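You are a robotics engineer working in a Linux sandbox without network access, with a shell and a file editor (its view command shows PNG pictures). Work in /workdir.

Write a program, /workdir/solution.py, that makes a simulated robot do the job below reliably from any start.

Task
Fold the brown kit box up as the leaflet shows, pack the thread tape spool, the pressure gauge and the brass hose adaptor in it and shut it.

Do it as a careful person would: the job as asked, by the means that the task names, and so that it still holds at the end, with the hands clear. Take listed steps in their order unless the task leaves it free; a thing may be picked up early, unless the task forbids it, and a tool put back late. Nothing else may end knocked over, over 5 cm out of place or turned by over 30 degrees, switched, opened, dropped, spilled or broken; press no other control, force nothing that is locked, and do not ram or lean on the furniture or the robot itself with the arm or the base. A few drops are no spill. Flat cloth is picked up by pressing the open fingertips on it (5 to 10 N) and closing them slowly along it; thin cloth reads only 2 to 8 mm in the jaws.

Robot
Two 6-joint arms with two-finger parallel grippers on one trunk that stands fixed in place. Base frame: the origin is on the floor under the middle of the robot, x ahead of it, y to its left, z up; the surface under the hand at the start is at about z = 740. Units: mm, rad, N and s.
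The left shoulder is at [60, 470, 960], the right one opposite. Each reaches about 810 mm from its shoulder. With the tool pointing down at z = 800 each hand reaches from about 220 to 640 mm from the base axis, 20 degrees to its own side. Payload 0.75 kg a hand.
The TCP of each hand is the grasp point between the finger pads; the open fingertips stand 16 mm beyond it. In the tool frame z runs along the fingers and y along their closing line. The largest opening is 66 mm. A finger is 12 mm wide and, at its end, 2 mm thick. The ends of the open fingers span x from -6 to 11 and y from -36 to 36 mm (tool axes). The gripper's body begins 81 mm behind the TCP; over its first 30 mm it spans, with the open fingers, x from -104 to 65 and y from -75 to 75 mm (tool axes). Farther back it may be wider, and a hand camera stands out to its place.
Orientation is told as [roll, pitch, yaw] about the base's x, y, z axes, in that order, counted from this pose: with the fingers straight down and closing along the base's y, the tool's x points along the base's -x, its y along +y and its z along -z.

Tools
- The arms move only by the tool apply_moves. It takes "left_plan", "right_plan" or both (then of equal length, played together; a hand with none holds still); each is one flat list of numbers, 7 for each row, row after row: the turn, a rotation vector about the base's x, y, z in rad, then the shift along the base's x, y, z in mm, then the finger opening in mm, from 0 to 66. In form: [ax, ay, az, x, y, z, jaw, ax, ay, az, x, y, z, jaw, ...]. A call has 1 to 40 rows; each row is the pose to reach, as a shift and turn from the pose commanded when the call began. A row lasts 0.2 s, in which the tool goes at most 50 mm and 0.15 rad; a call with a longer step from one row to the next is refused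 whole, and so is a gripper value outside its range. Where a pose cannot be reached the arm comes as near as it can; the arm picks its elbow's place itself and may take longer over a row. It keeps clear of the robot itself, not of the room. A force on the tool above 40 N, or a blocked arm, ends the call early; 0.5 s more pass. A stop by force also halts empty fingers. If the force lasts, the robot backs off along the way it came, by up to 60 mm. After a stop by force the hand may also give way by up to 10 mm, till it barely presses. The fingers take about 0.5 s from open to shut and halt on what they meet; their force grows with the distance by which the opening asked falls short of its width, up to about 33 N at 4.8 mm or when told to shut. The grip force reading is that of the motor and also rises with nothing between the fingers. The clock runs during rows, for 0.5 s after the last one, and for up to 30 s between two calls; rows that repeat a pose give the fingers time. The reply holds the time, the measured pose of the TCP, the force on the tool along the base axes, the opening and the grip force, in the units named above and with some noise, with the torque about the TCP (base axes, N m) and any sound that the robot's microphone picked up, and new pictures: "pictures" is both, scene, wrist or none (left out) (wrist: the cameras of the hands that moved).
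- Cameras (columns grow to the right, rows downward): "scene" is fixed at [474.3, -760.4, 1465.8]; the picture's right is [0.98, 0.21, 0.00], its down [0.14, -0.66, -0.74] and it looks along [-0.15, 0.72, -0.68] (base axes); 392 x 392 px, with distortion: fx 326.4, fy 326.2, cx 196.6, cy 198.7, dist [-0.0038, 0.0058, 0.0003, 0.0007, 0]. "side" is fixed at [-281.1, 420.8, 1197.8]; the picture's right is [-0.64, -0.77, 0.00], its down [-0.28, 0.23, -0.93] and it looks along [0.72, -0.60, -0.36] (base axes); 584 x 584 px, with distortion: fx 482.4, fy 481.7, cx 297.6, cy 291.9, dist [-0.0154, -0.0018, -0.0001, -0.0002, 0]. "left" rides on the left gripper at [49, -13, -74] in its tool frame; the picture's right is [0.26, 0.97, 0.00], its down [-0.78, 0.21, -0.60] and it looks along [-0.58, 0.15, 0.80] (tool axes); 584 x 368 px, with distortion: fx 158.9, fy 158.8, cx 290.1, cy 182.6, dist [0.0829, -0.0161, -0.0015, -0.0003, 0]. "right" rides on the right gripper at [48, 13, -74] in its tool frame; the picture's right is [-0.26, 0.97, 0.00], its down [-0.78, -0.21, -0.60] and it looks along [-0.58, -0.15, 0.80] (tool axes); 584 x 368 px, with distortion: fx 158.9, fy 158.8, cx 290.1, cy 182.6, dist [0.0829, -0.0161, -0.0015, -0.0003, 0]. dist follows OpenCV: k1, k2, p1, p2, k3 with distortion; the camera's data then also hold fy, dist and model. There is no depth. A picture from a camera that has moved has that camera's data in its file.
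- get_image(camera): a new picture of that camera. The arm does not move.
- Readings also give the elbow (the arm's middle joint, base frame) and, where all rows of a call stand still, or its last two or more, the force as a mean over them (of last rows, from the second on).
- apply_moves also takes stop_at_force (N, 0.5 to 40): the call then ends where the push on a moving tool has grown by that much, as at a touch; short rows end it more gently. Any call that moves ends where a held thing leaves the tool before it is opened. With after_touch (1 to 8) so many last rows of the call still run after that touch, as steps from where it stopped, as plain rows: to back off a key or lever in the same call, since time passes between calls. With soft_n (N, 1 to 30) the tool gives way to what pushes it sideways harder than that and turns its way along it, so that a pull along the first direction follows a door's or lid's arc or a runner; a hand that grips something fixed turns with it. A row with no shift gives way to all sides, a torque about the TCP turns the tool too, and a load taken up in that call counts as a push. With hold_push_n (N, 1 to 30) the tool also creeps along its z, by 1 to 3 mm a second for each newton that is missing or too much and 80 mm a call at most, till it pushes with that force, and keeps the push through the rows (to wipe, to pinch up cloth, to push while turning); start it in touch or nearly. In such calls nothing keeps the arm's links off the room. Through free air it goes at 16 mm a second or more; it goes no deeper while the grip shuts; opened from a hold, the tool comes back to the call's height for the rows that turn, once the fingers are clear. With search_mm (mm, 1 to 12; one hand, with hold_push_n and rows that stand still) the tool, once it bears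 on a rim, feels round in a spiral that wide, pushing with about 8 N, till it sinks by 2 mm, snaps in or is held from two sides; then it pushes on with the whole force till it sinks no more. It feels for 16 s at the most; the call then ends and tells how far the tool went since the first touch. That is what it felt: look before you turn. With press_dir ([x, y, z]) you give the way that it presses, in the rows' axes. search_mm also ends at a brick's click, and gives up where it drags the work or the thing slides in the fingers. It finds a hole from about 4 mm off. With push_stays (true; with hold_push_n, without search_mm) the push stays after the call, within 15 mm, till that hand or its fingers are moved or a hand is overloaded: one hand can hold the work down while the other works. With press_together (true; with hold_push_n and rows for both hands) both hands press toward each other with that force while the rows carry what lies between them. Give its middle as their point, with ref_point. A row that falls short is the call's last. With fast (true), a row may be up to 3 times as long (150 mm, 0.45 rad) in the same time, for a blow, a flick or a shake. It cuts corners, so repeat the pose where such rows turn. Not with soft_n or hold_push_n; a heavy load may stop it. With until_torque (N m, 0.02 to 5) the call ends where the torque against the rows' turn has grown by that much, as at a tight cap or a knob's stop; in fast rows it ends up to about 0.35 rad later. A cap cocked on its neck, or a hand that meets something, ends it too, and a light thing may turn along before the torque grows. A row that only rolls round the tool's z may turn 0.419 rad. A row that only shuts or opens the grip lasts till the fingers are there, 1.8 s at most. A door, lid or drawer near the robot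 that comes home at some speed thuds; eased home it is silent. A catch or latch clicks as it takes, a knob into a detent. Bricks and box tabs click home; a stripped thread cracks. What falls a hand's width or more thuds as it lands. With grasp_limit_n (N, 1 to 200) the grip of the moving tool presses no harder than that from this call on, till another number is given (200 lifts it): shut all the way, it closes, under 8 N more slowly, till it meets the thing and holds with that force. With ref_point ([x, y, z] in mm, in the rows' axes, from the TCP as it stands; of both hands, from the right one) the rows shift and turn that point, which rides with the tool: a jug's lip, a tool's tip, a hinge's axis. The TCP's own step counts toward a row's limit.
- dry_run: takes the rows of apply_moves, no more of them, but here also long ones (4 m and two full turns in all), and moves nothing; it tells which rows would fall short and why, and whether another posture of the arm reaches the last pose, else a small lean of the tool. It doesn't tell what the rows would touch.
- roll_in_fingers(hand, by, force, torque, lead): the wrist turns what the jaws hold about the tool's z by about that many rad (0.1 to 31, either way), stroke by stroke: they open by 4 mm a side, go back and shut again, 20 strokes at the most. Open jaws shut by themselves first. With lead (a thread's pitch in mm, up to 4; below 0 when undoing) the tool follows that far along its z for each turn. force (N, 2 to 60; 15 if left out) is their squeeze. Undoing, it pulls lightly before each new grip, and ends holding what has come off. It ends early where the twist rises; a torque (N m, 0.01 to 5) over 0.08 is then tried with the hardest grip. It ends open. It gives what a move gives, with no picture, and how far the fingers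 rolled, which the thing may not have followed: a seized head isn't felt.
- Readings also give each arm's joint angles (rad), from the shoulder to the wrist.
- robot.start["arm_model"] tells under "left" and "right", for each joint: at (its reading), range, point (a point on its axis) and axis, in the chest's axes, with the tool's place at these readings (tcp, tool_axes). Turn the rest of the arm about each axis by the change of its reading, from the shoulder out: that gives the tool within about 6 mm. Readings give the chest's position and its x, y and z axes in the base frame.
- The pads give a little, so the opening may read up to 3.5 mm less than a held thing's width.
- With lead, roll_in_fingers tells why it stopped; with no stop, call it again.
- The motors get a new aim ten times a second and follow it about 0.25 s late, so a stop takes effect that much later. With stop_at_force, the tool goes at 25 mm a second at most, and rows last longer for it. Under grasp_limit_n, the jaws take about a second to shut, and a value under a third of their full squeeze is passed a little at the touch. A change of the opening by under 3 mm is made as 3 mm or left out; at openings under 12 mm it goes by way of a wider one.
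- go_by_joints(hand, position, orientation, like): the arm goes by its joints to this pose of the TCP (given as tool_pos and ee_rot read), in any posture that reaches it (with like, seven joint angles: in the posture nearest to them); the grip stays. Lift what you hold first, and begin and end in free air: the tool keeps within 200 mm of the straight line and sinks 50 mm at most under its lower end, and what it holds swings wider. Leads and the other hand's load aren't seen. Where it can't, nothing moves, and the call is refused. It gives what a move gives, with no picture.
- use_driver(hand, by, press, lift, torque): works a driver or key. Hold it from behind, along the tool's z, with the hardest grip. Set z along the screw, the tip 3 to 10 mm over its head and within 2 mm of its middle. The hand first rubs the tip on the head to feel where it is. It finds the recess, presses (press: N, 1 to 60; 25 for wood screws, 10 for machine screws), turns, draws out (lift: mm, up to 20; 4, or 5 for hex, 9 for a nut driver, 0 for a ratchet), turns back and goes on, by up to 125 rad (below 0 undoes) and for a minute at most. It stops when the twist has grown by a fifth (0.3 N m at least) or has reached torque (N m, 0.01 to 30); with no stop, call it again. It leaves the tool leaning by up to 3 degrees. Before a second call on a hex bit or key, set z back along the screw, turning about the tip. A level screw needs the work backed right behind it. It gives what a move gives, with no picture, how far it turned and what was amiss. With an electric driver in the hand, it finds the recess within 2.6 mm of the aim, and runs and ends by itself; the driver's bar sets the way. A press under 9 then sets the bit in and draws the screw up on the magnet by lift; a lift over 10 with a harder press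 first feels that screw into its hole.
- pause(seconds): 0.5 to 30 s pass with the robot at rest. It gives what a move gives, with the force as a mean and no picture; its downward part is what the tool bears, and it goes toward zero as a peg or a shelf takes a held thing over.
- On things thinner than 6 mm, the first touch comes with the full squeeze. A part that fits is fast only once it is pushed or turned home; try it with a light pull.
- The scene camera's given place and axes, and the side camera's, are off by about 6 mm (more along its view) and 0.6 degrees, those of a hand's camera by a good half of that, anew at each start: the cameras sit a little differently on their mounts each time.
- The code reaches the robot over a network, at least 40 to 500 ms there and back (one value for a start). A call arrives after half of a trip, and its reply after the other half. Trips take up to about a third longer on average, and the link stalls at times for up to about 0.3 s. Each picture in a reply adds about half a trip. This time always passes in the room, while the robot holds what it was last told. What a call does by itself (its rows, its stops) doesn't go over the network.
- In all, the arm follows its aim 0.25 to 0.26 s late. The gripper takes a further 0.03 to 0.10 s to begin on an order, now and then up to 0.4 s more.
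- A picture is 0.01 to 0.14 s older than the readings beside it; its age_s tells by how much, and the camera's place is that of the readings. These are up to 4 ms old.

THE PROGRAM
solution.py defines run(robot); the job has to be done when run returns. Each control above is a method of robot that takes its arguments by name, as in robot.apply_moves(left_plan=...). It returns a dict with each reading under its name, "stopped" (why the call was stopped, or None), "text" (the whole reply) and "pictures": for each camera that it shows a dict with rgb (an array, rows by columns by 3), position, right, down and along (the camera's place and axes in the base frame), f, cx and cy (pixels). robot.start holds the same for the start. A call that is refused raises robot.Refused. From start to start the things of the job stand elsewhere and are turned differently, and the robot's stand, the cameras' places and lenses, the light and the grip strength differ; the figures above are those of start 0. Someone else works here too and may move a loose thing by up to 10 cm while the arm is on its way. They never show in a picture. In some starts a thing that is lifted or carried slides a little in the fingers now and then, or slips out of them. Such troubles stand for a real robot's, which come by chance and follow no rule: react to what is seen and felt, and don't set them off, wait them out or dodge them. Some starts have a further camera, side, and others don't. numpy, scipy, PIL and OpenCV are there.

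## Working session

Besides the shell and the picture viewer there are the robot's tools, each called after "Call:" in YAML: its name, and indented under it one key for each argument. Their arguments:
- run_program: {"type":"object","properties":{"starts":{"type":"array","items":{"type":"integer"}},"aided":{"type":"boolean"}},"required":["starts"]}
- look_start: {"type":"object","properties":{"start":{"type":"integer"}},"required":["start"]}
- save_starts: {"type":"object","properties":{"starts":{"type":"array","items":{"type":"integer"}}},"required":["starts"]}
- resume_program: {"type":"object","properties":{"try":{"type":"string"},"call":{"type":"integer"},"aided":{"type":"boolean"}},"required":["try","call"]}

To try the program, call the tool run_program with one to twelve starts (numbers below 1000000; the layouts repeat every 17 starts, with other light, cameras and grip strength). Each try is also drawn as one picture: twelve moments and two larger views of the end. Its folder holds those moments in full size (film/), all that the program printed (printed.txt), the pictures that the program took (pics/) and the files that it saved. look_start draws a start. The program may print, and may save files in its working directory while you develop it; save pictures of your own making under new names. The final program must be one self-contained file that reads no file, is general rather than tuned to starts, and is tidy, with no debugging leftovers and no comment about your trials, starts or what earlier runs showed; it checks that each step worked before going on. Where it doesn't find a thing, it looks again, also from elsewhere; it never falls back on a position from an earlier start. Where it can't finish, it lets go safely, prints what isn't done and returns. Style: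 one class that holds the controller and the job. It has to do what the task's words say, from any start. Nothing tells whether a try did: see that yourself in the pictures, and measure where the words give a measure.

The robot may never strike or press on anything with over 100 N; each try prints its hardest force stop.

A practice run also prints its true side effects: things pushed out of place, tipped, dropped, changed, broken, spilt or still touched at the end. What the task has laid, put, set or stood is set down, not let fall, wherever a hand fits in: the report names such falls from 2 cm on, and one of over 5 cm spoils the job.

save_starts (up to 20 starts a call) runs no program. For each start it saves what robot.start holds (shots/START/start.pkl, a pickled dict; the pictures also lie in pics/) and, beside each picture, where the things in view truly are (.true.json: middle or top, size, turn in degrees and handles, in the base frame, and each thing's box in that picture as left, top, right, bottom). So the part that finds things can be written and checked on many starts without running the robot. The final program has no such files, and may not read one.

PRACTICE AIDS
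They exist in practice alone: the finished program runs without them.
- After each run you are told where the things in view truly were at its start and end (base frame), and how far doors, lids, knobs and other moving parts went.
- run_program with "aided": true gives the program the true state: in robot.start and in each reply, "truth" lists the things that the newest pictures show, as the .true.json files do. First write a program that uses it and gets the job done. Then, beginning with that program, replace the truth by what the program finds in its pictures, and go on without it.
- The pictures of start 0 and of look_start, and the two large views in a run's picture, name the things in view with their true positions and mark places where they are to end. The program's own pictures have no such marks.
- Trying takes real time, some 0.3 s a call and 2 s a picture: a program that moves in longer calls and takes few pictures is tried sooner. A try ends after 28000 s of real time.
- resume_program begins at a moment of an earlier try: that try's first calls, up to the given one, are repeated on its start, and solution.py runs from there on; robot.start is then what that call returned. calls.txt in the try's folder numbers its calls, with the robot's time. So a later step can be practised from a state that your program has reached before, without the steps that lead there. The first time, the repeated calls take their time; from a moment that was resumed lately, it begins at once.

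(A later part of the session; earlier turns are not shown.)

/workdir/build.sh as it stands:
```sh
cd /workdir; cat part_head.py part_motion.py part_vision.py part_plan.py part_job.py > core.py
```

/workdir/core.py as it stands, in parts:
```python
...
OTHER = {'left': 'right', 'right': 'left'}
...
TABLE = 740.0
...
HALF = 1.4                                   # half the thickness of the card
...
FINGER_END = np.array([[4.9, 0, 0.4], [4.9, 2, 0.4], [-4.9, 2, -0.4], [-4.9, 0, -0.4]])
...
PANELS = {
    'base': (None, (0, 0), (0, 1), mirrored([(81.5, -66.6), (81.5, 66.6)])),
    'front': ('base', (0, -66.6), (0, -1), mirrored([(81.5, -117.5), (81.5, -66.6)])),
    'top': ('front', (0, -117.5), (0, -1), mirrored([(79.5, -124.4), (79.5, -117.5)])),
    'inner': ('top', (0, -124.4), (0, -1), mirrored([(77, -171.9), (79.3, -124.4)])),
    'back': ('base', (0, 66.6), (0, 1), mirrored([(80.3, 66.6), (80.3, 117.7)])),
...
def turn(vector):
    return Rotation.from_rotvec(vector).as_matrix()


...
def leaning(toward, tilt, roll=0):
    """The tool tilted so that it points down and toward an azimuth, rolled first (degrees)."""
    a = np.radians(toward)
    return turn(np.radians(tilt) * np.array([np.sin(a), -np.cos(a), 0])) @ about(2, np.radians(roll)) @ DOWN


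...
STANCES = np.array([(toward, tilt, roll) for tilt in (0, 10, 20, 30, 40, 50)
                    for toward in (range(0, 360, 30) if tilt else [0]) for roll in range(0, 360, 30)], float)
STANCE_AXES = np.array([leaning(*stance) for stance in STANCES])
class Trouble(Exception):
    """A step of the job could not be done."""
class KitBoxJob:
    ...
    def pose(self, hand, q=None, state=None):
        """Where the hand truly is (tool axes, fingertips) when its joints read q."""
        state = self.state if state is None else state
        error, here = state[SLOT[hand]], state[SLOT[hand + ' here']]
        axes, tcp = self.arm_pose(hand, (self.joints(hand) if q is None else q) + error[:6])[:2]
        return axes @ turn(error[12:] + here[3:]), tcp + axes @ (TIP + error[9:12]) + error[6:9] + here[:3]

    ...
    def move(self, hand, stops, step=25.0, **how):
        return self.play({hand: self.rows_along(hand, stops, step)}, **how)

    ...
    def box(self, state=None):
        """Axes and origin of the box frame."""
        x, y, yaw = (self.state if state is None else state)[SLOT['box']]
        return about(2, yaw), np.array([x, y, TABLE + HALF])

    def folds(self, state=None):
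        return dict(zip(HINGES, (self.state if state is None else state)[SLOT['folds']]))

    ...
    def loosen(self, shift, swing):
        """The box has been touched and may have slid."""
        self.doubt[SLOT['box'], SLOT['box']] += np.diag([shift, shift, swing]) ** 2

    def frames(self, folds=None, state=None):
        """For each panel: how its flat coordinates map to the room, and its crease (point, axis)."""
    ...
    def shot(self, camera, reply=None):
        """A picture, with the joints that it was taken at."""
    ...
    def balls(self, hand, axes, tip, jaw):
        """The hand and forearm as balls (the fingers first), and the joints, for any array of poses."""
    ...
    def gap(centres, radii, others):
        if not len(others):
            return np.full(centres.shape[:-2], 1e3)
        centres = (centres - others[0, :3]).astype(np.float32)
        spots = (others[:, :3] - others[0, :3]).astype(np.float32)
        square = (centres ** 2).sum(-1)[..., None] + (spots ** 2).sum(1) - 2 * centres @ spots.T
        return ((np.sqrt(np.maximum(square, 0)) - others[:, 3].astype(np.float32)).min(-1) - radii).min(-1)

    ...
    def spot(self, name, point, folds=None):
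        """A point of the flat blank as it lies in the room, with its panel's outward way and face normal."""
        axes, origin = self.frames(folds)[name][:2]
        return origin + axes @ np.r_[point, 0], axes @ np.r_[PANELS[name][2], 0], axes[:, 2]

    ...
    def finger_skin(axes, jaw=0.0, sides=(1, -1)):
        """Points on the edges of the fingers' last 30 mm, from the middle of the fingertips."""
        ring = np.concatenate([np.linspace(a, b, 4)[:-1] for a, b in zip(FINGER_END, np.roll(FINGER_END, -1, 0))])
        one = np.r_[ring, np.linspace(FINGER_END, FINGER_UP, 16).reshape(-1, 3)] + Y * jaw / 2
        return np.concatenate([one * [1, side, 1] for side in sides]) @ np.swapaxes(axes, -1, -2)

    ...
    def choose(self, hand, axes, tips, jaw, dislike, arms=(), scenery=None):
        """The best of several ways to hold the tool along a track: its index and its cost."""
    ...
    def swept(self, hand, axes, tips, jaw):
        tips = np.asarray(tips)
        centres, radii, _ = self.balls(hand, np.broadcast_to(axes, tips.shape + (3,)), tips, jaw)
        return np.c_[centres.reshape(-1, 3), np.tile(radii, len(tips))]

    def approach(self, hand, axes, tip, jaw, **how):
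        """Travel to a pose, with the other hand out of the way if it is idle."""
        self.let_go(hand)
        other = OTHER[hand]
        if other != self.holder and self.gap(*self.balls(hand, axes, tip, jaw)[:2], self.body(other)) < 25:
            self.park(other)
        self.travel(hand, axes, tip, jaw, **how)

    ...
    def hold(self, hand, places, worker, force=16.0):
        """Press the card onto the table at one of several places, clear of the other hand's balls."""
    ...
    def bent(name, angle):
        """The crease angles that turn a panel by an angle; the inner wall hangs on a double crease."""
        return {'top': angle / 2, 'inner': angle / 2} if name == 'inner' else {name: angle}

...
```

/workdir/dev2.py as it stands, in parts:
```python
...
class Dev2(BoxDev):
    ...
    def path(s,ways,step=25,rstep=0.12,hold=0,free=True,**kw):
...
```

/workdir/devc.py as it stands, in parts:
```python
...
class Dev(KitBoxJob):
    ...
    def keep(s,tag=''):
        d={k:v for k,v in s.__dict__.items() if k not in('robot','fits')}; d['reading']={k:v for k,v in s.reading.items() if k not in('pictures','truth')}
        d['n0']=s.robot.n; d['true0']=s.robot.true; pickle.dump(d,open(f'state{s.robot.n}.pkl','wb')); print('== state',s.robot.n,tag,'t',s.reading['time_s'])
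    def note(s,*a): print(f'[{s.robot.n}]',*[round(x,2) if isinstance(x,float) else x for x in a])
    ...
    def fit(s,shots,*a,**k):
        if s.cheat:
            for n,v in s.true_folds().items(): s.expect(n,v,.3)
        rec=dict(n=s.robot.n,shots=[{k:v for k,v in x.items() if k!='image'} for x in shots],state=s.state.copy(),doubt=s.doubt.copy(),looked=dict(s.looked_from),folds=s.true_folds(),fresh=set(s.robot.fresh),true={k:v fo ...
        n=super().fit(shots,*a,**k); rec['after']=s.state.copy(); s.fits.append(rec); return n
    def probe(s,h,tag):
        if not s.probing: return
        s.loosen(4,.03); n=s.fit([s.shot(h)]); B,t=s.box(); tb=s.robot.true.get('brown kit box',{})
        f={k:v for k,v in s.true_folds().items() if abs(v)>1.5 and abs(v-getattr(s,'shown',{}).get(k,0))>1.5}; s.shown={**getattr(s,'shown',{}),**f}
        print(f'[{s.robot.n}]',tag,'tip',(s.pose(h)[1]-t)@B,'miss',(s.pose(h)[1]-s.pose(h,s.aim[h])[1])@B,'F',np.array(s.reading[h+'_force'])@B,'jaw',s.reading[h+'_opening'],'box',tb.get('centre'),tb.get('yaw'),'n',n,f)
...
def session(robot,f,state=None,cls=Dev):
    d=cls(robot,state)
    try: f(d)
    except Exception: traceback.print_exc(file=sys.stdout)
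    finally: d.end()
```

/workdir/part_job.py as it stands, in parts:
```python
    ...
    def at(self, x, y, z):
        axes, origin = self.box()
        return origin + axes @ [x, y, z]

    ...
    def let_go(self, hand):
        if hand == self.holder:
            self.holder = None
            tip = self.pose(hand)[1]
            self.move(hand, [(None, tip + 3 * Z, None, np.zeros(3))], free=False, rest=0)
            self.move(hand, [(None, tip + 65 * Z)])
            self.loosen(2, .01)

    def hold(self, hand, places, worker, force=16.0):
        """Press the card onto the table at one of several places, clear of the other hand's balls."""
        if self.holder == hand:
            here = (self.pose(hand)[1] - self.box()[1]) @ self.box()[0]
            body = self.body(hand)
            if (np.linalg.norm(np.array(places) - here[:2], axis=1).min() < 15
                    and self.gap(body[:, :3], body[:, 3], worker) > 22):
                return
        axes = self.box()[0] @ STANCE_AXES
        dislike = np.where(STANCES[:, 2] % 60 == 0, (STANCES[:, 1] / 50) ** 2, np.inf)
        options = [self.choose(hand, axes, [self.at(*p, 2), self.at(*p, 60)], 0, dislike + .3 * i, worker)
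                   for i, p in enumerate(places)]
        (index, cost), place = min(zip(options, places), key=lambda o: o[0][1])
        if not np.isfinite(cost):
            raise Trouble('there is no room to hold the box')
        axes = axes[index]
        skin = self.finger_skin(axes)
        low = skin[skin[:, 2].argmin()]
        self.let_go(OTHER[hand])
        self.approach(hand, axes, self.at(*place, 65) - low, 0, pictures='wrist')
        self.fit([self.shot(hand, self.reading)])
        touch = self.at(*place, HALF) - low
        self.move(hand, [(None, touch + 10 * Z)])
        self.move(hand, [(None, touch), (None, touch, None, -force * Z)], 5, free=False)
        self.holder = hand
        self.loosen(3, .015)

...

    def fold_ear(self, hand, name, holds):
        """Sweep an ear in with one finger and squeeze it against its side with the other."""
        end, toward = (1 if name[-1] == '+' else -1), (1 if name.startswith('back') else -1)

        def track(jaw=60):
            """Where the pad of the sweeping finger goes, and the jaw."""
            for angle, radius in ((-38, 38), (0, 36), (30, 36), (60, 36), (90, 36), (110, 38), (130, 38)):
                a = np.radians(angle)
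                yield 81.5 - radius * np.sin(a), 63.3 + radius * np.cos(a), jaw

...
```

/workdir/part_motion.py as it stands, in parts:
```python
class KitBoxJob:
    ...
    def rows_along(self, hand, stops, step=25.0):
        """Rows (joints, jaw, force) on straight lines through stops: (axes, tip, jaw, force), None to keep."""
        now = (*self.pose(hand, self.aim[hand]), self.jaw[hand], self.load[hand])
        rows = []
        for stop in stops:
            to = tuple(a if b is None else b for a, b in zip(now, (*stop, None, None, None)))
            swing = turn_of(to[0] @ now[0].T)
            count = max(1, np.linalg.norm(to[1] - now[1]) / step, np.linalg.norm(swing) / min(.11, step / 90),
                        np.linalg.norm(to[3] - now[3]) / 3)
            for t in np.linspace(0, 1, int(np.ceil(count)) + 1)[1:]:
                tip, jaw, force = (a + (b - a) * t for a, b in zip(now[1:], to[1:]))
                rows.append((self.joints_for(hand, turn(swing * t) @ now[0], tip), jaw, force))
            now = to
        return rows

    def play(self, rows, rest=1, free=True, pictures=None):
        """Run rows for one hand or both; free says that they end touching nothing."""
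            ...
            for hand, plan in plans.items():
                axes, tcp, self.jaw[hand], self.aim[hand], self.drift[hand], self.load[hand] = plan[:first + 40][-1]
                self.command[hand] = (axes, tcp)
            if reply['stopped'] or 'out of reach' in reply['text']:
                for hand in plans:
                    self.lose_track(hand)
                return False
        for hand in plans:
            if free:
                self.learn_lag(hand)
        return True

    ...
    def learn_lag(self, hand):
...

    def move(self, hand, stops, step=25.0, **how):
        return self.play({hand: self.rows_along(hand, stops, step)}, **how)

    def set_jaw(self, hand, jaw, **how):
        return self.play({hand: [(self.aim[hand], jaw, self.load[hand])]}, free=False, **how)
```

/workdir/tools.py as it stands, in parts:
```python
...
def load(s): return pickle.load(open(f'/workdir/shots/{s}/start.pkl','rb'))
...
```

```bash
cd /workdir; cat > trial.py <<'E'
from devc import *
def lift_trial(s,hand,name,edge,holds,force,step,lean=8,jaw=66,marks=((5,10),(15,20,25),(30,35,40,45)),down=3):
    def arc(angles, inset=0.0):
        return [(p - way * inset, way, face) for p, way, face in (s.spot(name, edge, s.bent(name, a)) for a in angles)]
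    (start, way, _), = arc([0])
    az=np.degrees(np.arctan2(-way[1],-way[0]))
    cands=[]
    for roll in (90,270):
        for side in (-20,-10,0,10,20):
            cands.append((turn(way*np.radians(side))@leaning(az,lean,az+roll),abs(side)/20))
    axes=np.array([c[0] for c in cands]); dislike=np.array([c[1] for c in cands])
    off=[]; sk=[]
    for a in axes:
        sg=1 if a[:,1]@way>0 else -1
        k=s.finger_skin(a,jaw,(sg,) if jaw else (1,-1)); sk.append(k)
        low=k[k[:,2]<k[:,2].min()+1.6]; c=low[(low@way).argmin()].copy(); c[2]=k[:,2].min(); 
        c=c+np.cross(way,Z)*((low.mean(0)-c)@np.cross(way,Z)); off.append(c)
    off=np.array(off)
    track=np.array([start + way * 10, start + way * 10 + 50 * Z] + [p for p, _, _ in arc((60,))])
    i,cost=s.choose(hand,axes,track[None]-off[:,None],jaw,dislike)
    s.note('stance',i,cost)
    if not np.isfinite(cost): raise Trouble('reach')
    a,c=axes[i],off[i]
    s.hold(OTHER[hand],holds,s.swept(hand,a,track-c,jaw))
    s.approach(hand,a,s.spot(name,edge)[0]+way*10+30*Z-c,jaw,pictures='wrist'); s.fit([s.shot(hand,s.reading)])
    (start, way, _), = arc([0])
    out=start+way*6-Z*HALF-c
    s.move(hand,[(None,out+7*Z)]); s.fit([s.shot(hand)])
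    (start, way, _), = arc([0])
    out=start+way*6-Z*HALF-c
    s.move(hand,[(None,out,None,-4*Z)],4,free=False)
    s.move(hand,[(None,out-way*6,None,-down*Z),(None,None,None,-down*Z-force*way)],4,free=False)
    print('contact offset (box)',c@s.box()[0])
    s.probe(hand,'edge')
    for angles in marks:
        s.move(hand,[(None,p-f*HALF-c,None,-force*w) for p,w,f in arc(angles)],step,free=False)
        s.probe(hand,angles[-1])
    p,w,f=arc([angles[-1]])[0]
    s.move(hand,[(None,p+w*12-c,None,np.zeros(3))],6,free=False); s.probe(hand,'released')
    s.move(hand,[(None,s.pose(hand)[1]+40*Z)])
E
cat > solution.py <<'E'
import sys; sys.path.insert(0,'/workdir')
from trial import *
def job(d):
    lift_trial(d,'right','side-',(-132.9,-15),[(20,60),(20,90),(0,150)],10,4)
    lift_trial(d,'left','side+',(132.9,15),[(-20,-60),(-20,-90),(0,-140)],10,4)
def run(robot): session(robot,job,'/workdir/runs/015_start2/state12.pkl')
E
head -20 runs/015_start2/calls.txt | cut -c1-150
```

```text
1 1.4 s apply_moves
2 3.2 s apply_moves
3 6.1 s apply_moves
4 8.4 s apply_moves
5 10.5 s apply_moves
6 14.1 s apply_moves
7 19.3 s apply_moves
8 22.4 s apply_moves
9 24.4 s apply_moves
10 27.7 s apply_moves
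11 32.9 s apply_moves
12 35.9 s apply_moves
13 38.5 s apply_moves
14 40.1 s apply_moves
15 42.5 s apply_moves
16 45.8 s apply_moves
17 47.2 s apply_moves
18 47.3 s get_image
19 48.7 s apply_moves
20 48.9 s get_image
```

Call:
resume_program:
  try: "015_start2"
  call: 12
  aided: true

```text
start 2: the program ran to its end; ended at 92 s after 38 calls; force stops 0; side effects: kit box is still touched; picture: runs/016_start2/film.png
truly, at the start (base frame, mm): brown kit box middle [425.0, 62.0, 741.0], turned 22.0 degrees; thread tape spool middle [266.0, -309.0, 749.0], turned 54.0 degrees; brown kit box inside top [425.0, 64.0, 743.0], turned 22.0 degrees; pressure gauge middle [513.0, -219.0, 750.0], turned -68.0 degrees; brass hose adaptor middle [422.0, -228.0, 751.0], turned -55.0 degrees; brown kit box left back ear middle [291.0, 106.0, 741.0], turned to 0.0 degrees (shut 90.0, open 0.0); brown kit box left side middle [326.0, 21.0, 741.0], turned to -0.0 degrees (shut 90.0, open 0.0); brown kit box left lid wing middle [267.0, 194.0, 741.0], turned to 0.0 degrees (shut 90.0, open 0.0); brown kit box back wall middle [390.0, 148.0, 741.0], turned to -0.0 degrees (shut 90.0, open 0.0); brown kit box left front ear middle [362.0, -64.0, 741.0], turned to -0.0 degrees (shut 90.0, open 0.0); brown kit box lid middle [357.0, 228.0, 741.0], turned to -0.0 degrees (shut 90.0, open 0.0); brown kit box front wall middle [460.0, -23.0, 741.0], turned to -0.0 degrees (shut 90.0, open 0.0); brown kit box inner wall middle [482.0, -76.0, 741.0], turned to -0.0 degrees (shut 90.0, open 0.0); brown kit box wall top middle [471.0, -50.0, 741.0], turned to -0.0 degrees (shut 90.0, open 0.0); brown kit box lid flap middle [326.0, 304.0, 741.0], turned to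 0.0 degrees (shut 90.0, open 0.0); brown kit box right back ear middle [489.0, 188.0, 741.0], turned to 0.0 degrees (shut 90.0, open 0.0)
truly, at the end (base frame, mm): brown kit box middle [432.0, 63.0, 741.0], turned 32.0 degrees; thread tape spool middle [266.0, -309.0, 749.0], turned 54.0 degrees; brown kit box inside top [431.0, 65.0, 743.0], turned 32.0 degrees; pressure gauge middle [513.0, -219.0, 750.0], turned -68.0 degrees; brass hose adaptor middle [422.0, -228.0, 751.0], turned -55.0 degrees; brown kit box front wall middle [481.0, -15.0, 742.0], turned to 0.1 degrees (shut 90.0, open 0.0); brown kit box wall top middle [497.0, -39.0, 742.0], turned to 0.0 degrees (shut 90.0, open 0.0); brown kit box left front ear middle [391.0, -72.0, 742.0], turned to 0.1 degrees (shut 90.0, open 0.0); brown kit box inner wall middle [512.0, -63.0, 742.0], turned to -0.0 degrees (shut 90.0, open 0.0); brown kit box left side middle [342.0, 6.0, 742.0], turned to 0.2 degrees (shut 90.0, open 0.0); brown kit box right side middle [523.0, 120.0, 742.0], turned to 0.0 degrees (shut 90.0, open 0.0); brown kit box right back ear middle [474.0, 198.0, 742.0], turned to 0.9 degrees (shut 90.0, open 0.0); brown kit box right front ear middle [572.0, 42.0, 742.0], turned to 0.1 degrees (shut 90.0, open 0.0); brown kit box back wall middle [383.0, 141.0, 742.0], turned to -0.0 degrees (shut 90.0, open 0.0); brown kit box left back ear middle [293.0, 84.0, 742.0], turned to 0.4 degrees (shut 90.0, open 0.0); brown kit box right lid wing middle [416.0, 269.0, 742.0], turned to 0.0 degrees (shut 90.0, open 0.0)
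truly, parts that move: brown kit box left back ear turns from 90 (shut) to 0 (open) degrees: 0 at the start, 0 to 0.4 on the way, 0.4 at the end; brown kit box left side turns from 90 (shut) to 0 (open) degrees: -0 at the start, -0 to 4.4 on the way, 0.2 at the end; brown kit box left lid wing turns from 90 (shut) to 0 (open) degrees: 0 at the start, 0 to 0 on the way, -0 at the end; brown kit box back wall turns from 90 (shut) to 0 (open) degrees: -0 at the start, -0 to 0.2 on the way, -0 at the end; brown kit box left front ear turns from 90 (shut) to 0 (open) degrees: -0 at the start, -0 to 0.1 on the way, 0.1 at the end; brown kit box lid turns from 90 (shut) to 0 (open) degrees: -0 at the start, -0.2 to -0 on the way, -0.2 at the end; brown kit box front wall turns from 90 (shut) to 0 (open) degrees: -0 at the start, -0 to 0.1 on the way, 0.1 at the end; brown kit box inner wall turns from 90 (shut) to 0 (open) degrees: -0 at the start, -0 to -0 on the way, -0 at the end
```

```bash
cd /workdir; cat $(ls -d runs/* | tail -1)/out.txt
```

```text
[12] stance 2 0.16
contact offset (box) [-32.6  -0.   -5.3]
[21] edge tip [-99.6 -18.3   2.8] miss [ 2.4 -4.8 -1.2] F [-18.7  -7.6   5. ] jaw 66.0 box [427.0, 62.0, 741.0] 23.0 n 182 {}
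[23] 10 tip [-99.9 -20.1   6.6] miss [  5.8 -11.4  -6.5] F [-7.4 -1.9 -5.4] jaw 66.0 box [433.0, 62.0, 741.0] 26.0 n 189 {'side-': 4.4}
[25] 25 tip [-87.  -30.3  22.9] miss [ 14.5 -22.4  -2.6] F [-2.4 -1.3 -2.8] jaw 66.0 box [438.0, 63.0, 741.0] 28.0 n 191 {}
[27] 45 tip [-80.3 -35.1  32.5] miss [  6.3 -16.6  -7.9] F [-11.   -5.9   2.2] jaw 66.0 box [438.0, 63.0, 741.0] 28.0 n 186 {}
[29] released tip [-94.2 -21.5  45.1] miss [-0.2 -3.  -5. ] F [11.7  6.9 -2.7] jaw 66.0 box [438.0, 63.0, 741.0] 28.0 n 208 {}
[30] stance 1 0.71
contact offset (box) [32.6  3.2 -6. ]
[41] edge tip [99.4 12.9  4.8] miss [-1.4  1.1  0. ] F [ 6.  10.4  0.5] jaw 66.0 box [437.0, 63.0, 742.0] 29.0 n 99 {}
[43] 10 tip [99.7  5.1  6.7] miss [-4.8  1.1 -6.9] F [12.  -4.9 -3.3] jaw 66.0 box [432.0, 63.0, 741.0] 32.0 n 100 {}
[45] 25 tip [52.4  6.5 14.5] miss [-43.5  -6.3 -11.4] F [  4.3 -11.1  -4.9] jaw 66.0 box [432.0, 63.0, 741.0] 32.0 n 115 {}
[47] 45 tip [52.5 13.  25.5] miss [-33.9  -1.1 -16. ] F [  4.  -10.5  -4.1] jaw 66.0 box [432.0, 63.0, 741.0] 32.0 n 125 {}
[49] released tip [93.  13.7 47.8] miss [-0.2 -0.2 -3.1] F [-0.1  0.4 -4. ] jaw 66.0 box [432.0, 63.0, 741.0] 32.0 n 136 {}
```

```bash
cd /workdir; python - <<'E'
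import re
s=open('part_motion.py').read()
s=s.replace('''    def move(self, hand, stops, step=25.0, **how):
        return self.play({hand: self.rows_along(hand, stops, step)}, **how)
''','''    def move(self, hand, stops, step=25.0, **how):
        """Move one hand; a hand that holds the box down leans against the push."""
        rows = {hand: self.rows_along(hand, stops, step)}
        other = OTHER[hand]
        if other == self.holder and not how.get('free', True):
            rows[other] = [(self.aim[other], self.jaw[other], np.r_[-.6 * force[:2], self.load[other][2]])
                           for _, _, force in rows[hand]]
        return self.play(rows, **how)
''')
s=s.replace('''            if free:
                self.learn_lag(hand)''','''            if free and hand != self.holder:
                self.learn_lag(hand)''')
open('part_motion.py','w').write(s)
s=open('trial.py').read()
s=s.replace("s.swept(hand,a,track-c,jaw))","s.swept(hand,a,track-c,jaw),22)")
s=s.replace("    s.move(hand,[(None,out,None,-4*Z)],4,free=False)\n","""    s.move(hand,[(None,out,None,-4*Z)],4,free=False)
    side=np.cross(Z,way); d=s.pose(s.holder)[1]-start; lat=np.clip((d@side)/(-d@way),-.27,.27)*side*force
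    print('holder',(s.pose(s.holder)[1]-s.box()[1])@s.box()[0],'lat',lat)
""")
s=s.replace("-down*Z-force*way)","-down*Z-force*way+lat)").replace("None,-force*w) for","None,-force*w+lat) for")
open('trial.py','w').write(s)
E
sh build.sh
cat > solution.py <<'E'
import sys; sys.path.insert(0,'/workdir')
from trial import *
def job(d):
    M=((5,10,15,20,25),(30,35,40,45))
    lift_trial(d,'right','side-',(-132.9,30),[(50,60),(40,90),(0,150)],10,4,marks=M)
    lift_trial(d,'left','side+',(132.9,-20),[(-50,-55),(-50,-90),(0,-140)],10,4,marks=M)
def run(robot): session(robot,job,'/workdir/runs/015_start2/state12.pkl')
E
```

```text
(no output)
```

Call:
resume_program:
  try: "015_start2"
  call: 12
  aided: true

```text
start 2: the program ran to its end; ended at 92 s after 34 calls; force stops 0; side effects: kit box is still touched; picture: runs/017_start2/film.png
truly, at the start (base frame, mm): brown kit box middle [425.0, 62.0, 741.0], turned 22.0 degrees; thread tape spool middle [266.0, -309.0, 749.0], turned 54.0 degrees; brown kit box inside top [425.0, 64.0, 743.0], turned 22.0 degrees; pressure gauge middle [513.0, -219.0, 750.0], turned -68.0 degrees; brass hose adaptor middle [422.0, -228.0, 751.0], turned -55.0 degrees; brown kit box left back ear middle [291.0, 106.0, 741.0], turned to 0.0 degrees (shut 90.0, open 0.0); brown kit box left side middle [326.0, 21.0, 741.0], turned to -0.0 degrees (shut 90.0, open 0.0); brown kit box left lid wing middle [267.0, 194.0, 741.0], turned to 0.0 degrees (shut 90.0, open 0.0); brown kit box back wall middle [390.0, 148.0, 741.0], turned to -0.0 degrees (shut 90.0, open 0.0); brown kit box left front ear middle [362.0, -64.0, 741.0], turned to -0.0 degrees (shut 90.0, open 0.0); brown kit box lid middle [357.0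, 228.0, 741.0], turned to -0.0 degrees (shut 90.0, open 0.0); brown kit box front wall middle [460.0, -23.0, 741.0], turned to -0.0 degrees (shut 90.0, open 0.0); brown kit box inner wall middle [482.0, -76.0, 741.0], turned to -0.0 degrees (shut 90.0, open 0.0); brown kit box wall top middle [471.0, -50.0, 741.0], turned to -0.0 degrees (shut 90.0, open 0.0); brown kit box lid flap middle [326.0, 304.0, 741.0], turned to 0.0 degrees (shut 90.0, open 0.0); brown kit box right back ear middle [489.0, 188.0, 741.0], turned to 0.0 degrees (shut 90.0, open 0.0)
truly, at the end (base frame, mm): brown kit box middle [424.0, 64.0, 741.0], turned 26.0 degrees; thread tape spool middle [266.0, -309.0, 749.0], turned 54.0 degrees; brown kit box inside top [423.0, 66.0, 743.0], turned 26.0 degrees; pressure gauge middle [513.0, -219.0, 750.0], turned -68.0 degrees; brass hose adaptor middle [422.0, -228.0, 751.0], turned -55.0 degrees; brown kit box left front ear middle [369.0, -66.0, 742.0], turned to 0.1 degrees (shut 90.0, open 0.0); brown kit box front wall middle [465.0, -18.0, 741.0], turned to 0.1 degrees (shut 90.0, open 0.0); brown kit box left side middle [328.0, 17.0, 741.0], turned to 0.1 degrees (shut 90.0, open 0.0); brown kit box wall top middle [478.0, -44.0, 742.0], turned to -0.0 degrees (shut 90.0, open 0.0); brown kit box right side middle [520.0, 111.0, 747.0], turned to 11.4 degrees (shut 90.0, open 0.0); brown kit box inner wall middle [490.0, -70.0, 742.0], turned to -0.0 degrees (shut 90.0, open 0.0); brown kit box right front ear middle [561.0, 28.0, 747.0], turned to 0.0 degrees (shut 90.0, open 0.0); brown kit box right back ear middle [479.0, 194.0, 747.0], turned to 0.2 degrees (shut 90.0, open 0.0); brown kit box left back ear middle [288.0, 100.0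, 742.0], turned to 0.1 degrees (shut 90.0, open 0.0); brown kit box back wall middle [384.0, 147.0, 742.0], turned to -0.0 degrees (shut 90.0, open 0.0); brown kit box right lid wing middle [430.0, 270.0, 742.0], turned to -0.0 degrees (shut 90.0, open 0.0)
truly, parts that move: brown kit box left back ear turns from 90 (shut) to 0 (open) degrees: 0 at the start, 0 to 0.1 on the way, 0.1 at the end; brown kit box left side turns from 90 (shut) to 0 (open) degrees: -0 at the start, -0 to 10.8 on the way, 0.1 at the end; brown kit box left lid wing turns from 90 (shut) to 0 (open) degrees: 0 at the start, 0 to 0 on the way, -0 at the end; brown kit box back wall turns from 90 (shut) to 0 (open) degrees: -0 at the start, -0 to 0.2 on the way, -0 at the end; brown kit box left front ear turns from 90 (shut) to 0 (open) degrees: -0 at the start, -0 to 0.1 on the way, 0.1 at the end; brown kit box lid turns from 90 (shut) to 0 (open) degrees: -0 at the start, -0 to -0 on the way, -0 at the end; brown kit box front wall turns from 90 (shut) to 0 (open) degrees: -0 at the start, -0 to 0.1 on the way, 0.1 at the end; brown kit box inner wall turns from 90 (shut) to 0 (open) degrees: -0 at the start, -0 to -0 on the way, -0 at the end
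```

```bash
cd /workdir; cat $(ls -d runs/* | tail -1)/out.txt
```

```text
[12] stance 2 0.28
holder [43.9 57.2  0.9] lat [-0.6  1.4 -0. ]
contact offset (box) [-32.6   0.   -5.3]
[21] edge tip [-99.5  29.    2.4] miss [ 0.6 -1.4 -1.8] F [-20.7 -10.8   3.9] jaw 66.0 box [425.0, 62.0, 741.0] 22.0 n 165 {}
[23] 25 tip [-99.   28.3  11.6] miss [ -2.1  -3.9 -14.3] F [-7.8  0.3 -4.9] jaw 66.0 box [427.0, 61.0, 741.0] 23.0 n 165 {'side-': 10.8}
[25] 45 tip [-73.5  12.9  33.6] miss [ 13.2 -18.2  -7. ] F [-12.4  -9.6   1.9] jaw 66.0 box [427.0, 61.0, 741.0] 23.0 n 175 {}
[27] released tip [-92.1  25.8  45.9] miss [ 1.6 -3.1 -4.4] F [ 4.4  4.8 -2.2] jaw 66.0 box [427.0, 61.0, 741.0] 23.0 n 175 {}
[28] stance 0 1.06
holder [-51.8 -50.5   0.9] lat [ 0.7 -1.5 -0. ]
contact offset (box) [32.6  2.4 -6.6]
[39] edge tip [ 99.6 -22.9   4.7] miss [-0.8 -0.6 -0.4] F [5.  9.6 0.3] jaw 66.0 box [428.0, 62.0, 741.0] 24.0 n 80 {}
[41] 25 tip [ 98.2 -22.4  16.2] miss [  1.6   3.3 -10.9] F [16.  -9.1 -4.4] jaw 66.0 box [426.0, 63.0, 741.0] 25.0 n 88 {'side+': 13.4}
[43] 45 tip [ 91.7 -21.6  32.2] miss [ 4.6  4.6 -9.8] F [ 15.1 -10.7  -1.2] jaw 66.0 box [424.0, 64.0, 741.0] 26.0 n 97 {'side+': 33.1}
[45] released tip [ 91.9 -18.4  47.6] miss [-1.7  3.5 -3.9] F [ 1.8 -4.8 -3.7] jaw 66.0 box [424.0, 64.0, 741.0] 26.0 n 112 {'side+': 11.4}
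```

```bash
cd /workdir
python - <<'E'
s=open('part_job.py').read()
a=s.index('    def hold(self'); 
head=s[:a]
new='''    def hold(self, hand, places, worker, force=22.0):
        """Press the card onto the table at one of several places (x, y, dislike), clear of the other hand's balls."""
        places = np.array(places, float)
        if self.holder == hand:
            here = (self.pose(hand)[1] - self.box()[1]) @ self.box()[0]
            body = self.body(hand)
            near = np.linalg.norm(places[:, :2] - here[:2], axis=1) < 15
            if (places[near, 2] < places[:, 2].min() + 1).any() and self.gap(body[:, :3], body[:, 3], worker) > 18:
                return
        axes = self.box()[0] @ STANCE_AXES
        dislike = np.where(STANCES[:, 2] % 60 == 0, (STANCES[:, 1] / 60) ** 2, np.inf)
        cost, index, place = np.inf, 0, None
        for x, y, extra in places[places[:, 2].argsort()]:
            if extra < cost:
                option = self.choose(hand, axes, [self.at(x, y, 2), self.at(x, y, 60)], 0, dislike + extra, worker)
                if option[1] < cost:
                    (index, cost), place = option, (x, y)
        if place is None:
            raise Trouble('there is no room to hold the box')
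        self.note('hold', place, STANCES[index], cost)
        axes = axes[index]
        skin = self.finger_skin(axes)
        low = skin[skin[:, 2].argmin()]
        self.let_go(OTHER[hand])
        self.approach(hand, axes, self.at(*place, 65) - low, 0, pictures='wrist')
        self.fit([self.shot(hand, self.reading)])
        touch = self.at(*place, HALF) - low
        self.move(hand, [(None, touch + 10 * Z)])
        self.move(hand, [(None, touch), (None, touch, None, -force * Z)], 5, free=False)
        self.holder = hand
        self.loosen(3, .015)

    # ---- folding --------------------------------------------------------------------------

    @staticmethod
    def bent(name, angle):
        """The crease angles that turn a panel by an angle; the inner wall hangs on a double crease."""
        return {'top': angle / 2, 'inner': angle / 2} if name == 'inner' else {name: angle}

    def arc(self, name, point, angles):
        return [self.spot(name, point, self.bent(name, a)) for a in angles]

    def pad_stance(self, hand, way, track):
        """A way to push with one pad of the open jaws, against a way: the tool's axes and the pad's lower end."""
        toward = np.degrees(np.arctan2(-way[1], -way[0]))
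        options = [(lean, aside, roll) for lean in (7, 14, 22) for aside in range(-36, 37, 9) for roll in (90, 270)]
        axes = np.array([turn(way * np.radians(aside)) @ leaning(toward, lean, toward + roll)
                         for lean, aside, roll in options])
        corners = FINGER_END[[0, 3]] @ np.swapaxes(axes, 1, 2) + 33 * (np.sign(axes[:, :, 1] @ way)[:, None] * axes[:, :, 1])[:, None]
        ends = corners[np.arange(len(axes)), corners[..., 2].argmin(1)]
        dislike = np.array([(lean / 30) ** 2 + (aside / 30) ** 2 for lean, aside, _ in options])
        index, cost = self.choose(hand, axes, np.array(track)[None] - ends[:, None], 66, dislike)
        if not np.isfinite(cost):
            raise Trouble('an edge of the box is out of reach')
        self.note('stance', options[index], cost)
        return axes[index], ends[index]

    def steer(self, point, way):
        """What to add to each newton of a push so that it points toward the holding hand."""
        aside, reach = np.cross(Z, way), self.pose(self.holder)[1] - point
        return aside * np.clip(reach @ aside / max(-reach @ way, 1), -.27, .27)

    def overfold(self, hand, name, edge, further, holds, press_to, push=13.0, crease=3.8):
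        """Raise a flat panel by its edge, then press it over so that it springs back to about upright."""
        (start, way, _), = self.arc(name, edge, [0])
        length = (start - self.frames()[name][2]) @ way
        inset = np.array(further) - np.array(PANELS[name][2]) * 13
        track = [start + way * 10, start + way * 10 + 50 * Z] + [p for p, _, _ in self.arc(name, inset, (20, 90, 165))]
        axes, end = self.pad_stance(hand, way, track)
        self.hold(OTHER[hand], holds, self.swept(hand, axes, track - end, 66))
        self.approach(hand, axes, self.spot(name, edge)[0] + way * 8 + 30 * Z - end, 66, pictures='wrist')
        self.fit([self.shot(hand, self.reading)])
        (start, way, _), = self.arc(name, edge, [0])
        aside = self.steer(start, way)
        outside = start + way * 6 - Z * HALF - end
        self.move(hand, [(None, outside + 7 * Z)])
        stops = [(None, outside, None, -4 * Z), (None, outside - way * 6, None, -3 * Z),
                 (None, None, None, push * (aside - way) - 3 * Z), ()]
        for angle, (point, out, face) in zip(range(5, 56, 5), self.arc(name, edge, range(5, 56, 5))):
            stops.append((None, point - face * HALF - end, None, push * (aside - out) + face * crease * min(1, angle / 10)))
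        self.move(hand, stops, 4, free=False)
        self.probe(hand, 'lifted')
        (low, _, _), = self.arc(name, further, [0])
        self.move(hand, [(None, point + out * 10 - end, None, np.zeros(3)), (None, low + way * 8 + 30 * Z - end),
                         (None, low + way * 8 + 5 * Z - end)], 10, pictures='wrist')
        self.loosen(4, .03)
        self.fit([self.shot(hand, self.reading)])
        self.probe(hand, 'rest')
        rest = self.folds()[name]
        if rest < 10:
            raise Trouble(f'the {name} did not come up')
        aside = self.steer(low, way)
        angles = np.linspace(rest, 80, 7)
        stops = []
        for angle, (point, out, face) in zip(angles, self.arc(name, further, angles)):
            tip = point - face * HALF + axes[:, 2] * min(14, point[2] - TABLE - 5)
            if not stops:
                stops.append((None, tip - end))
            stops.append((None, tip - end, None, (aside - out) * 7 * (80 - angle) / 60 + face * crease))
        for point, _, face in self.arc(name, inset, np.linspace(95, press_to, 6)):
            stops.append((None, point - face * HALF - end, None, face * crease * 1.5))
        self.move(hand, stops, 7, free=False, rest=2)
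        self.probe(hand, 'pressed')
        stops = [(None, p - face * 6 - end, None, np.zeros(3)) for p, _, face in self.arc(name, inset, (140, 110, 85, 70))]
        self.move(hand, stops + [(None, stops[-1][1] + 40 * Z)], 12)
        self.probe(hand, 'done')
'''
tail=s[s.index('\n    def fold_ear'):]
open('part_job.py','w').write(head+new+tail)
s=open('part_motion.py').read()
s=s.replace("zip(now, (*stop, None, None, None))","zip(now, (*stop, None, None, None, None))")
open('part_motion.py','w').write(s)
E
sh build.sh
cat > solution.py <<'E'
import sys; sys.path.insert(0,'/workdir')
from devc import *
def job(d):
    H=lambda g:[(g*x,g*y,((y-30)/45)**2) for x in (20,40,58) for y in (40,55,80,100)]
    d.overfold('right','side-',(-132.9,25),(-132.9,-20),H(1),165); d.keep()
    d.overfold('left','side+',(132.9,-25),(132.9,20),H(-1),165); d.keep()
def run(robot): session(robot,job,'/workdir/runs/015_start2/state12.pkl')
E
```

```text
(no output)
```

Call:
resume_program:
  try: "015_start2"
  call: 12
  aided: true

```text
start 2: the program ran to its end; ended at 115 s after 28 calls; force stops 0; side effects: kit box is still touched; kit box left side is still touched; picture: runs/018_start2/film.png
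truly, at the start (base frame, mm): brown kit box middle [425.0, 62.0, 741.0], turned 22.0 degrees; thread tape spool middle [266.0, -309.0, 749.0], turned 54.0 degrees; brown kit box inside top [425.0, 64.0, 743.0], turned 22.0 degrees; pressure gauge middle [513.0, -219.0, 750.0], turned -68.0 degrees; brass hose adaptor middle [422.0, -228.0, 751.0], turned -55.0 degrees; brown kit box left back ear middle [291.0, 106.0, 741.0], turned to 0.0 degrees (shut 90.0, open 0.0); brown kit box left side middle [326.0, 21.0, 741.0], turned to -0.0 degrees (shut 90.0, open 0.0); brown kit box left lid wing middle [267.0, 194.0, 741.0], turned to 0.0 degrees (shut 90.0, open 0.0); brown kit box back wall middle [390.0, 148.0, 741.0], turned to -0.0 degrees (shut 90.0, open 0.0); brown kit box left front ear middle [362.0, -64.0, 741.0], turned to -0.0 degrees (shut 90.0, open 0.0); brown kit box lid middle [357.0, 228.0, 741.0], turned to -0.0 degrees (shut 90.0, open 0.0); brown kit box front wall middle [460.0, -23.0, 741.0], turned to -0.0 degrees (shut 90.0, open 0.0); brown kit box inner wall middle [482.0, -76.0, 741.0], turned to -0.0 degrees (shut 90.0, open 0.0); brown kit box wall top middle [471.0, -50.0, 741.0], turned to -0.0 degrees (shut 90.0, open 0.0); brown kit box lid flap middle [326.0, 304.0, 741.0], turned to 0.0 degrees (shut 90.0, open 0.0); brown kit box right back ear middle [489.0, 188.0, 741.0], turned to 0.0 degrees (shut 90.0, open 0.0)
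truly, at the end (base frame, mm): brown kit box middle [412.0, 55.0, 741.0], turned 22.0 degrees; thread tape spool middle [266.0, -309.0, 749.0], turned 54.0 degrees; brown kit box inside top [411.0, 57.0, 743.0], turned 22.0 degrees; pressure gauge middle [513.0, -219.0, 750.0], turned -68.0 degrees; brass hose adaptor middle [422.0, -228.0, 751.0], turned -55.0 degrees; brown kit box left side middle [329.0, 22.0, 766.0], turned to 72.8 degrees (shut 90.0, open 0.0); brown kit box front wall middle [447.0, -30.0, 742.0], turned to 0.1 degrees (shut 90.0, open 0.0); brown kit box right side middle [493.0, 88.0, 766.0], turned to 76.6 degrees (shut 90.0, open 0.0); brown kit box left front ear middle [357.0, -66.0, 764.0], turned to -14.6 degrees (shut 90.0, open 0.0); brown kit box wall top middle [457.0, -57.0, 742.0], turned to -0.0 degrees (shut 90.0, open 0.0); brown kit box right back ear middle [461.0, 174.0, 766.0], turned to -6.3 degrees (shut 90.0, open 0.0); brown kit box inner wall middle [468.0, -83.0, 742.0], turned to -0.0 degrees (shut 90.0, open 0.0); brown kit box back wall middle [377.0, 141.0, 741.0], turned to 0.0 degrees (shut 90.0, open 0.0); brown kit box right front ear middle [530.0, 4.0, 766.0], turned to -6.4 degrees (shut 90.0, open 0.0); brown kit box left back ear middle [289.0, 103.0, 764.0], turned to -14.8 degrees (shut 90.0, open 0.0); brown kit box right lid wing middle [432.0, 260.0, 742.0], turned to -0.0 degrees (shut 90.0, open 0.0)
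truly, parts that move: brown kit box left back ear turns from 90 (shut) to 0 (open) degrees: 0 at the start, -39.8 to 0.1 on the way, -14.8 at the end; brown kit box left side turns from 90 (shut) to 0 (open) degrees: -0 at the start, -0 to 150.6 on the way, 72.8 at the end; brown kit box left lid wing turns from 90 (shut) to 0 (open) degrees: 0 at the start, 0 to 0 on the way, -0 at the end; brown kit box back wall turns from 90 (shut) to 0 (open) degrees: -0 at the start, -0.4 to 0.2 on the way, 0 at the end; brown kit box left front ear turns from 90 (shut) to 0 (open) degrees: -0 at the start, -39.9 to -0 on the way, -14.6 at the end; brown kit box lid turns from 90 (shut) to 0 (open) degrees: -0 at the start, -0.1 to 0.1 on the way, 0.1 at the end; brown kit box front wall turns from 90 (shut) to 0 (open) degrees: -0 at the start, -0 to 0.3 on the way, 0.1 at the end; brown kit box inner wall turns from 90 (shut) to 0 (open) degrees: -0 at the start, -0 to -0 on the way, -0 at the end
```

```bash
cd /workdir; cat $(ls -d runs/* | tail -1)/out.txt
```

```text
[12] stance (14, -9, 90) 0.46
[12] hold (np.float64(58.0), np.float64(40.0)) [210.  30.   0.] 0.47
[19] lifted tip [-87.   26.8  38.6] miss [ -7.5  -3.2 -12.2] F [-22.5  -8.6   6.2] jaw 66.0 box [426.0, 62.0, 741.0] 23.0 n 145 {'side-': 37.7}
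[21] rest tip [-109.5  -20.6   14.7] miss [ 0.7 -2.3  0.3] F [-0.6  0.7  2.8] jaw 66.0 box [426.0, 62.0, 741.0] 23.0 n 191 {'side-': 14.3}
[23] pressed tip [-15.1 -14.6  28.7] miss [-2.1 -0.4  8.3] F [-16.4  -9.1  17.3] jaw 66.0 box [427.0, 62.0, 741.0] 23.0 n 163 {'side-': 150.6, 'front ear-': -39.9, 'back ear-': -39.8}
[25] done tip [-66.2 -19.8  78.1] miss [ 0.6 -2.5 -4.6] F [-0.2  0.2 -3.2] jaw 66.0 box [427.0, 62.0, 741.0] 23.0 n 209 {'side-': 79.2, 'front ear-': -25.3, 'back ear-': -25.3}
== state 25  t 70.3
[25] stance (7, -18, 270) 0.69
[25] hold (np.float64(-58.0), np.float64(-40.0)) [  0.  30. 180.] 0.55
[34] lifted tip [ 78.8 -28.   44.1] miss [ 0.2  0.2 -1.6] F [13.2 -3.5  4.3] jaw 66.0 box [412.0, 55.0, 741.0] 22.0 n 150 {'side+': 53.1, 'side-': 72.6, 'front ear-': -14.3, 'back ear-': -14.9}
[36] rest tip [109.7  13.5  10.7] miss [-0.8 -1.3  0.7] F [ 0.8 -1.1  2.7] jaw 66.0 box [412.0, 55.0, 741.0] 22.0 n 85 {'side+': 23.9}
[38] pressed tip [22.  13.5 25.1] miss [11.  -2.7  9.2] F [ 4.2 -0.8 16. ] jaw 66.0 box [412.0, 55.0, 741.0] 22.0 n 88 {'side+': 143.6, 'front ear+': -19.2, 'back ear+': -19.2}
[40] done tip [65.1 14.7 77.3] miss [-0.4  0.3 -1.7] F [-0.2 -0.5 -4.9] jaw 66.0 box [412.0, 55.0, 741.0] 22.0 n 160 {'side+': 76.6, 'front ear+': -6.4, 'back ear+': -6.3}
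== state 40  t 114.3
```

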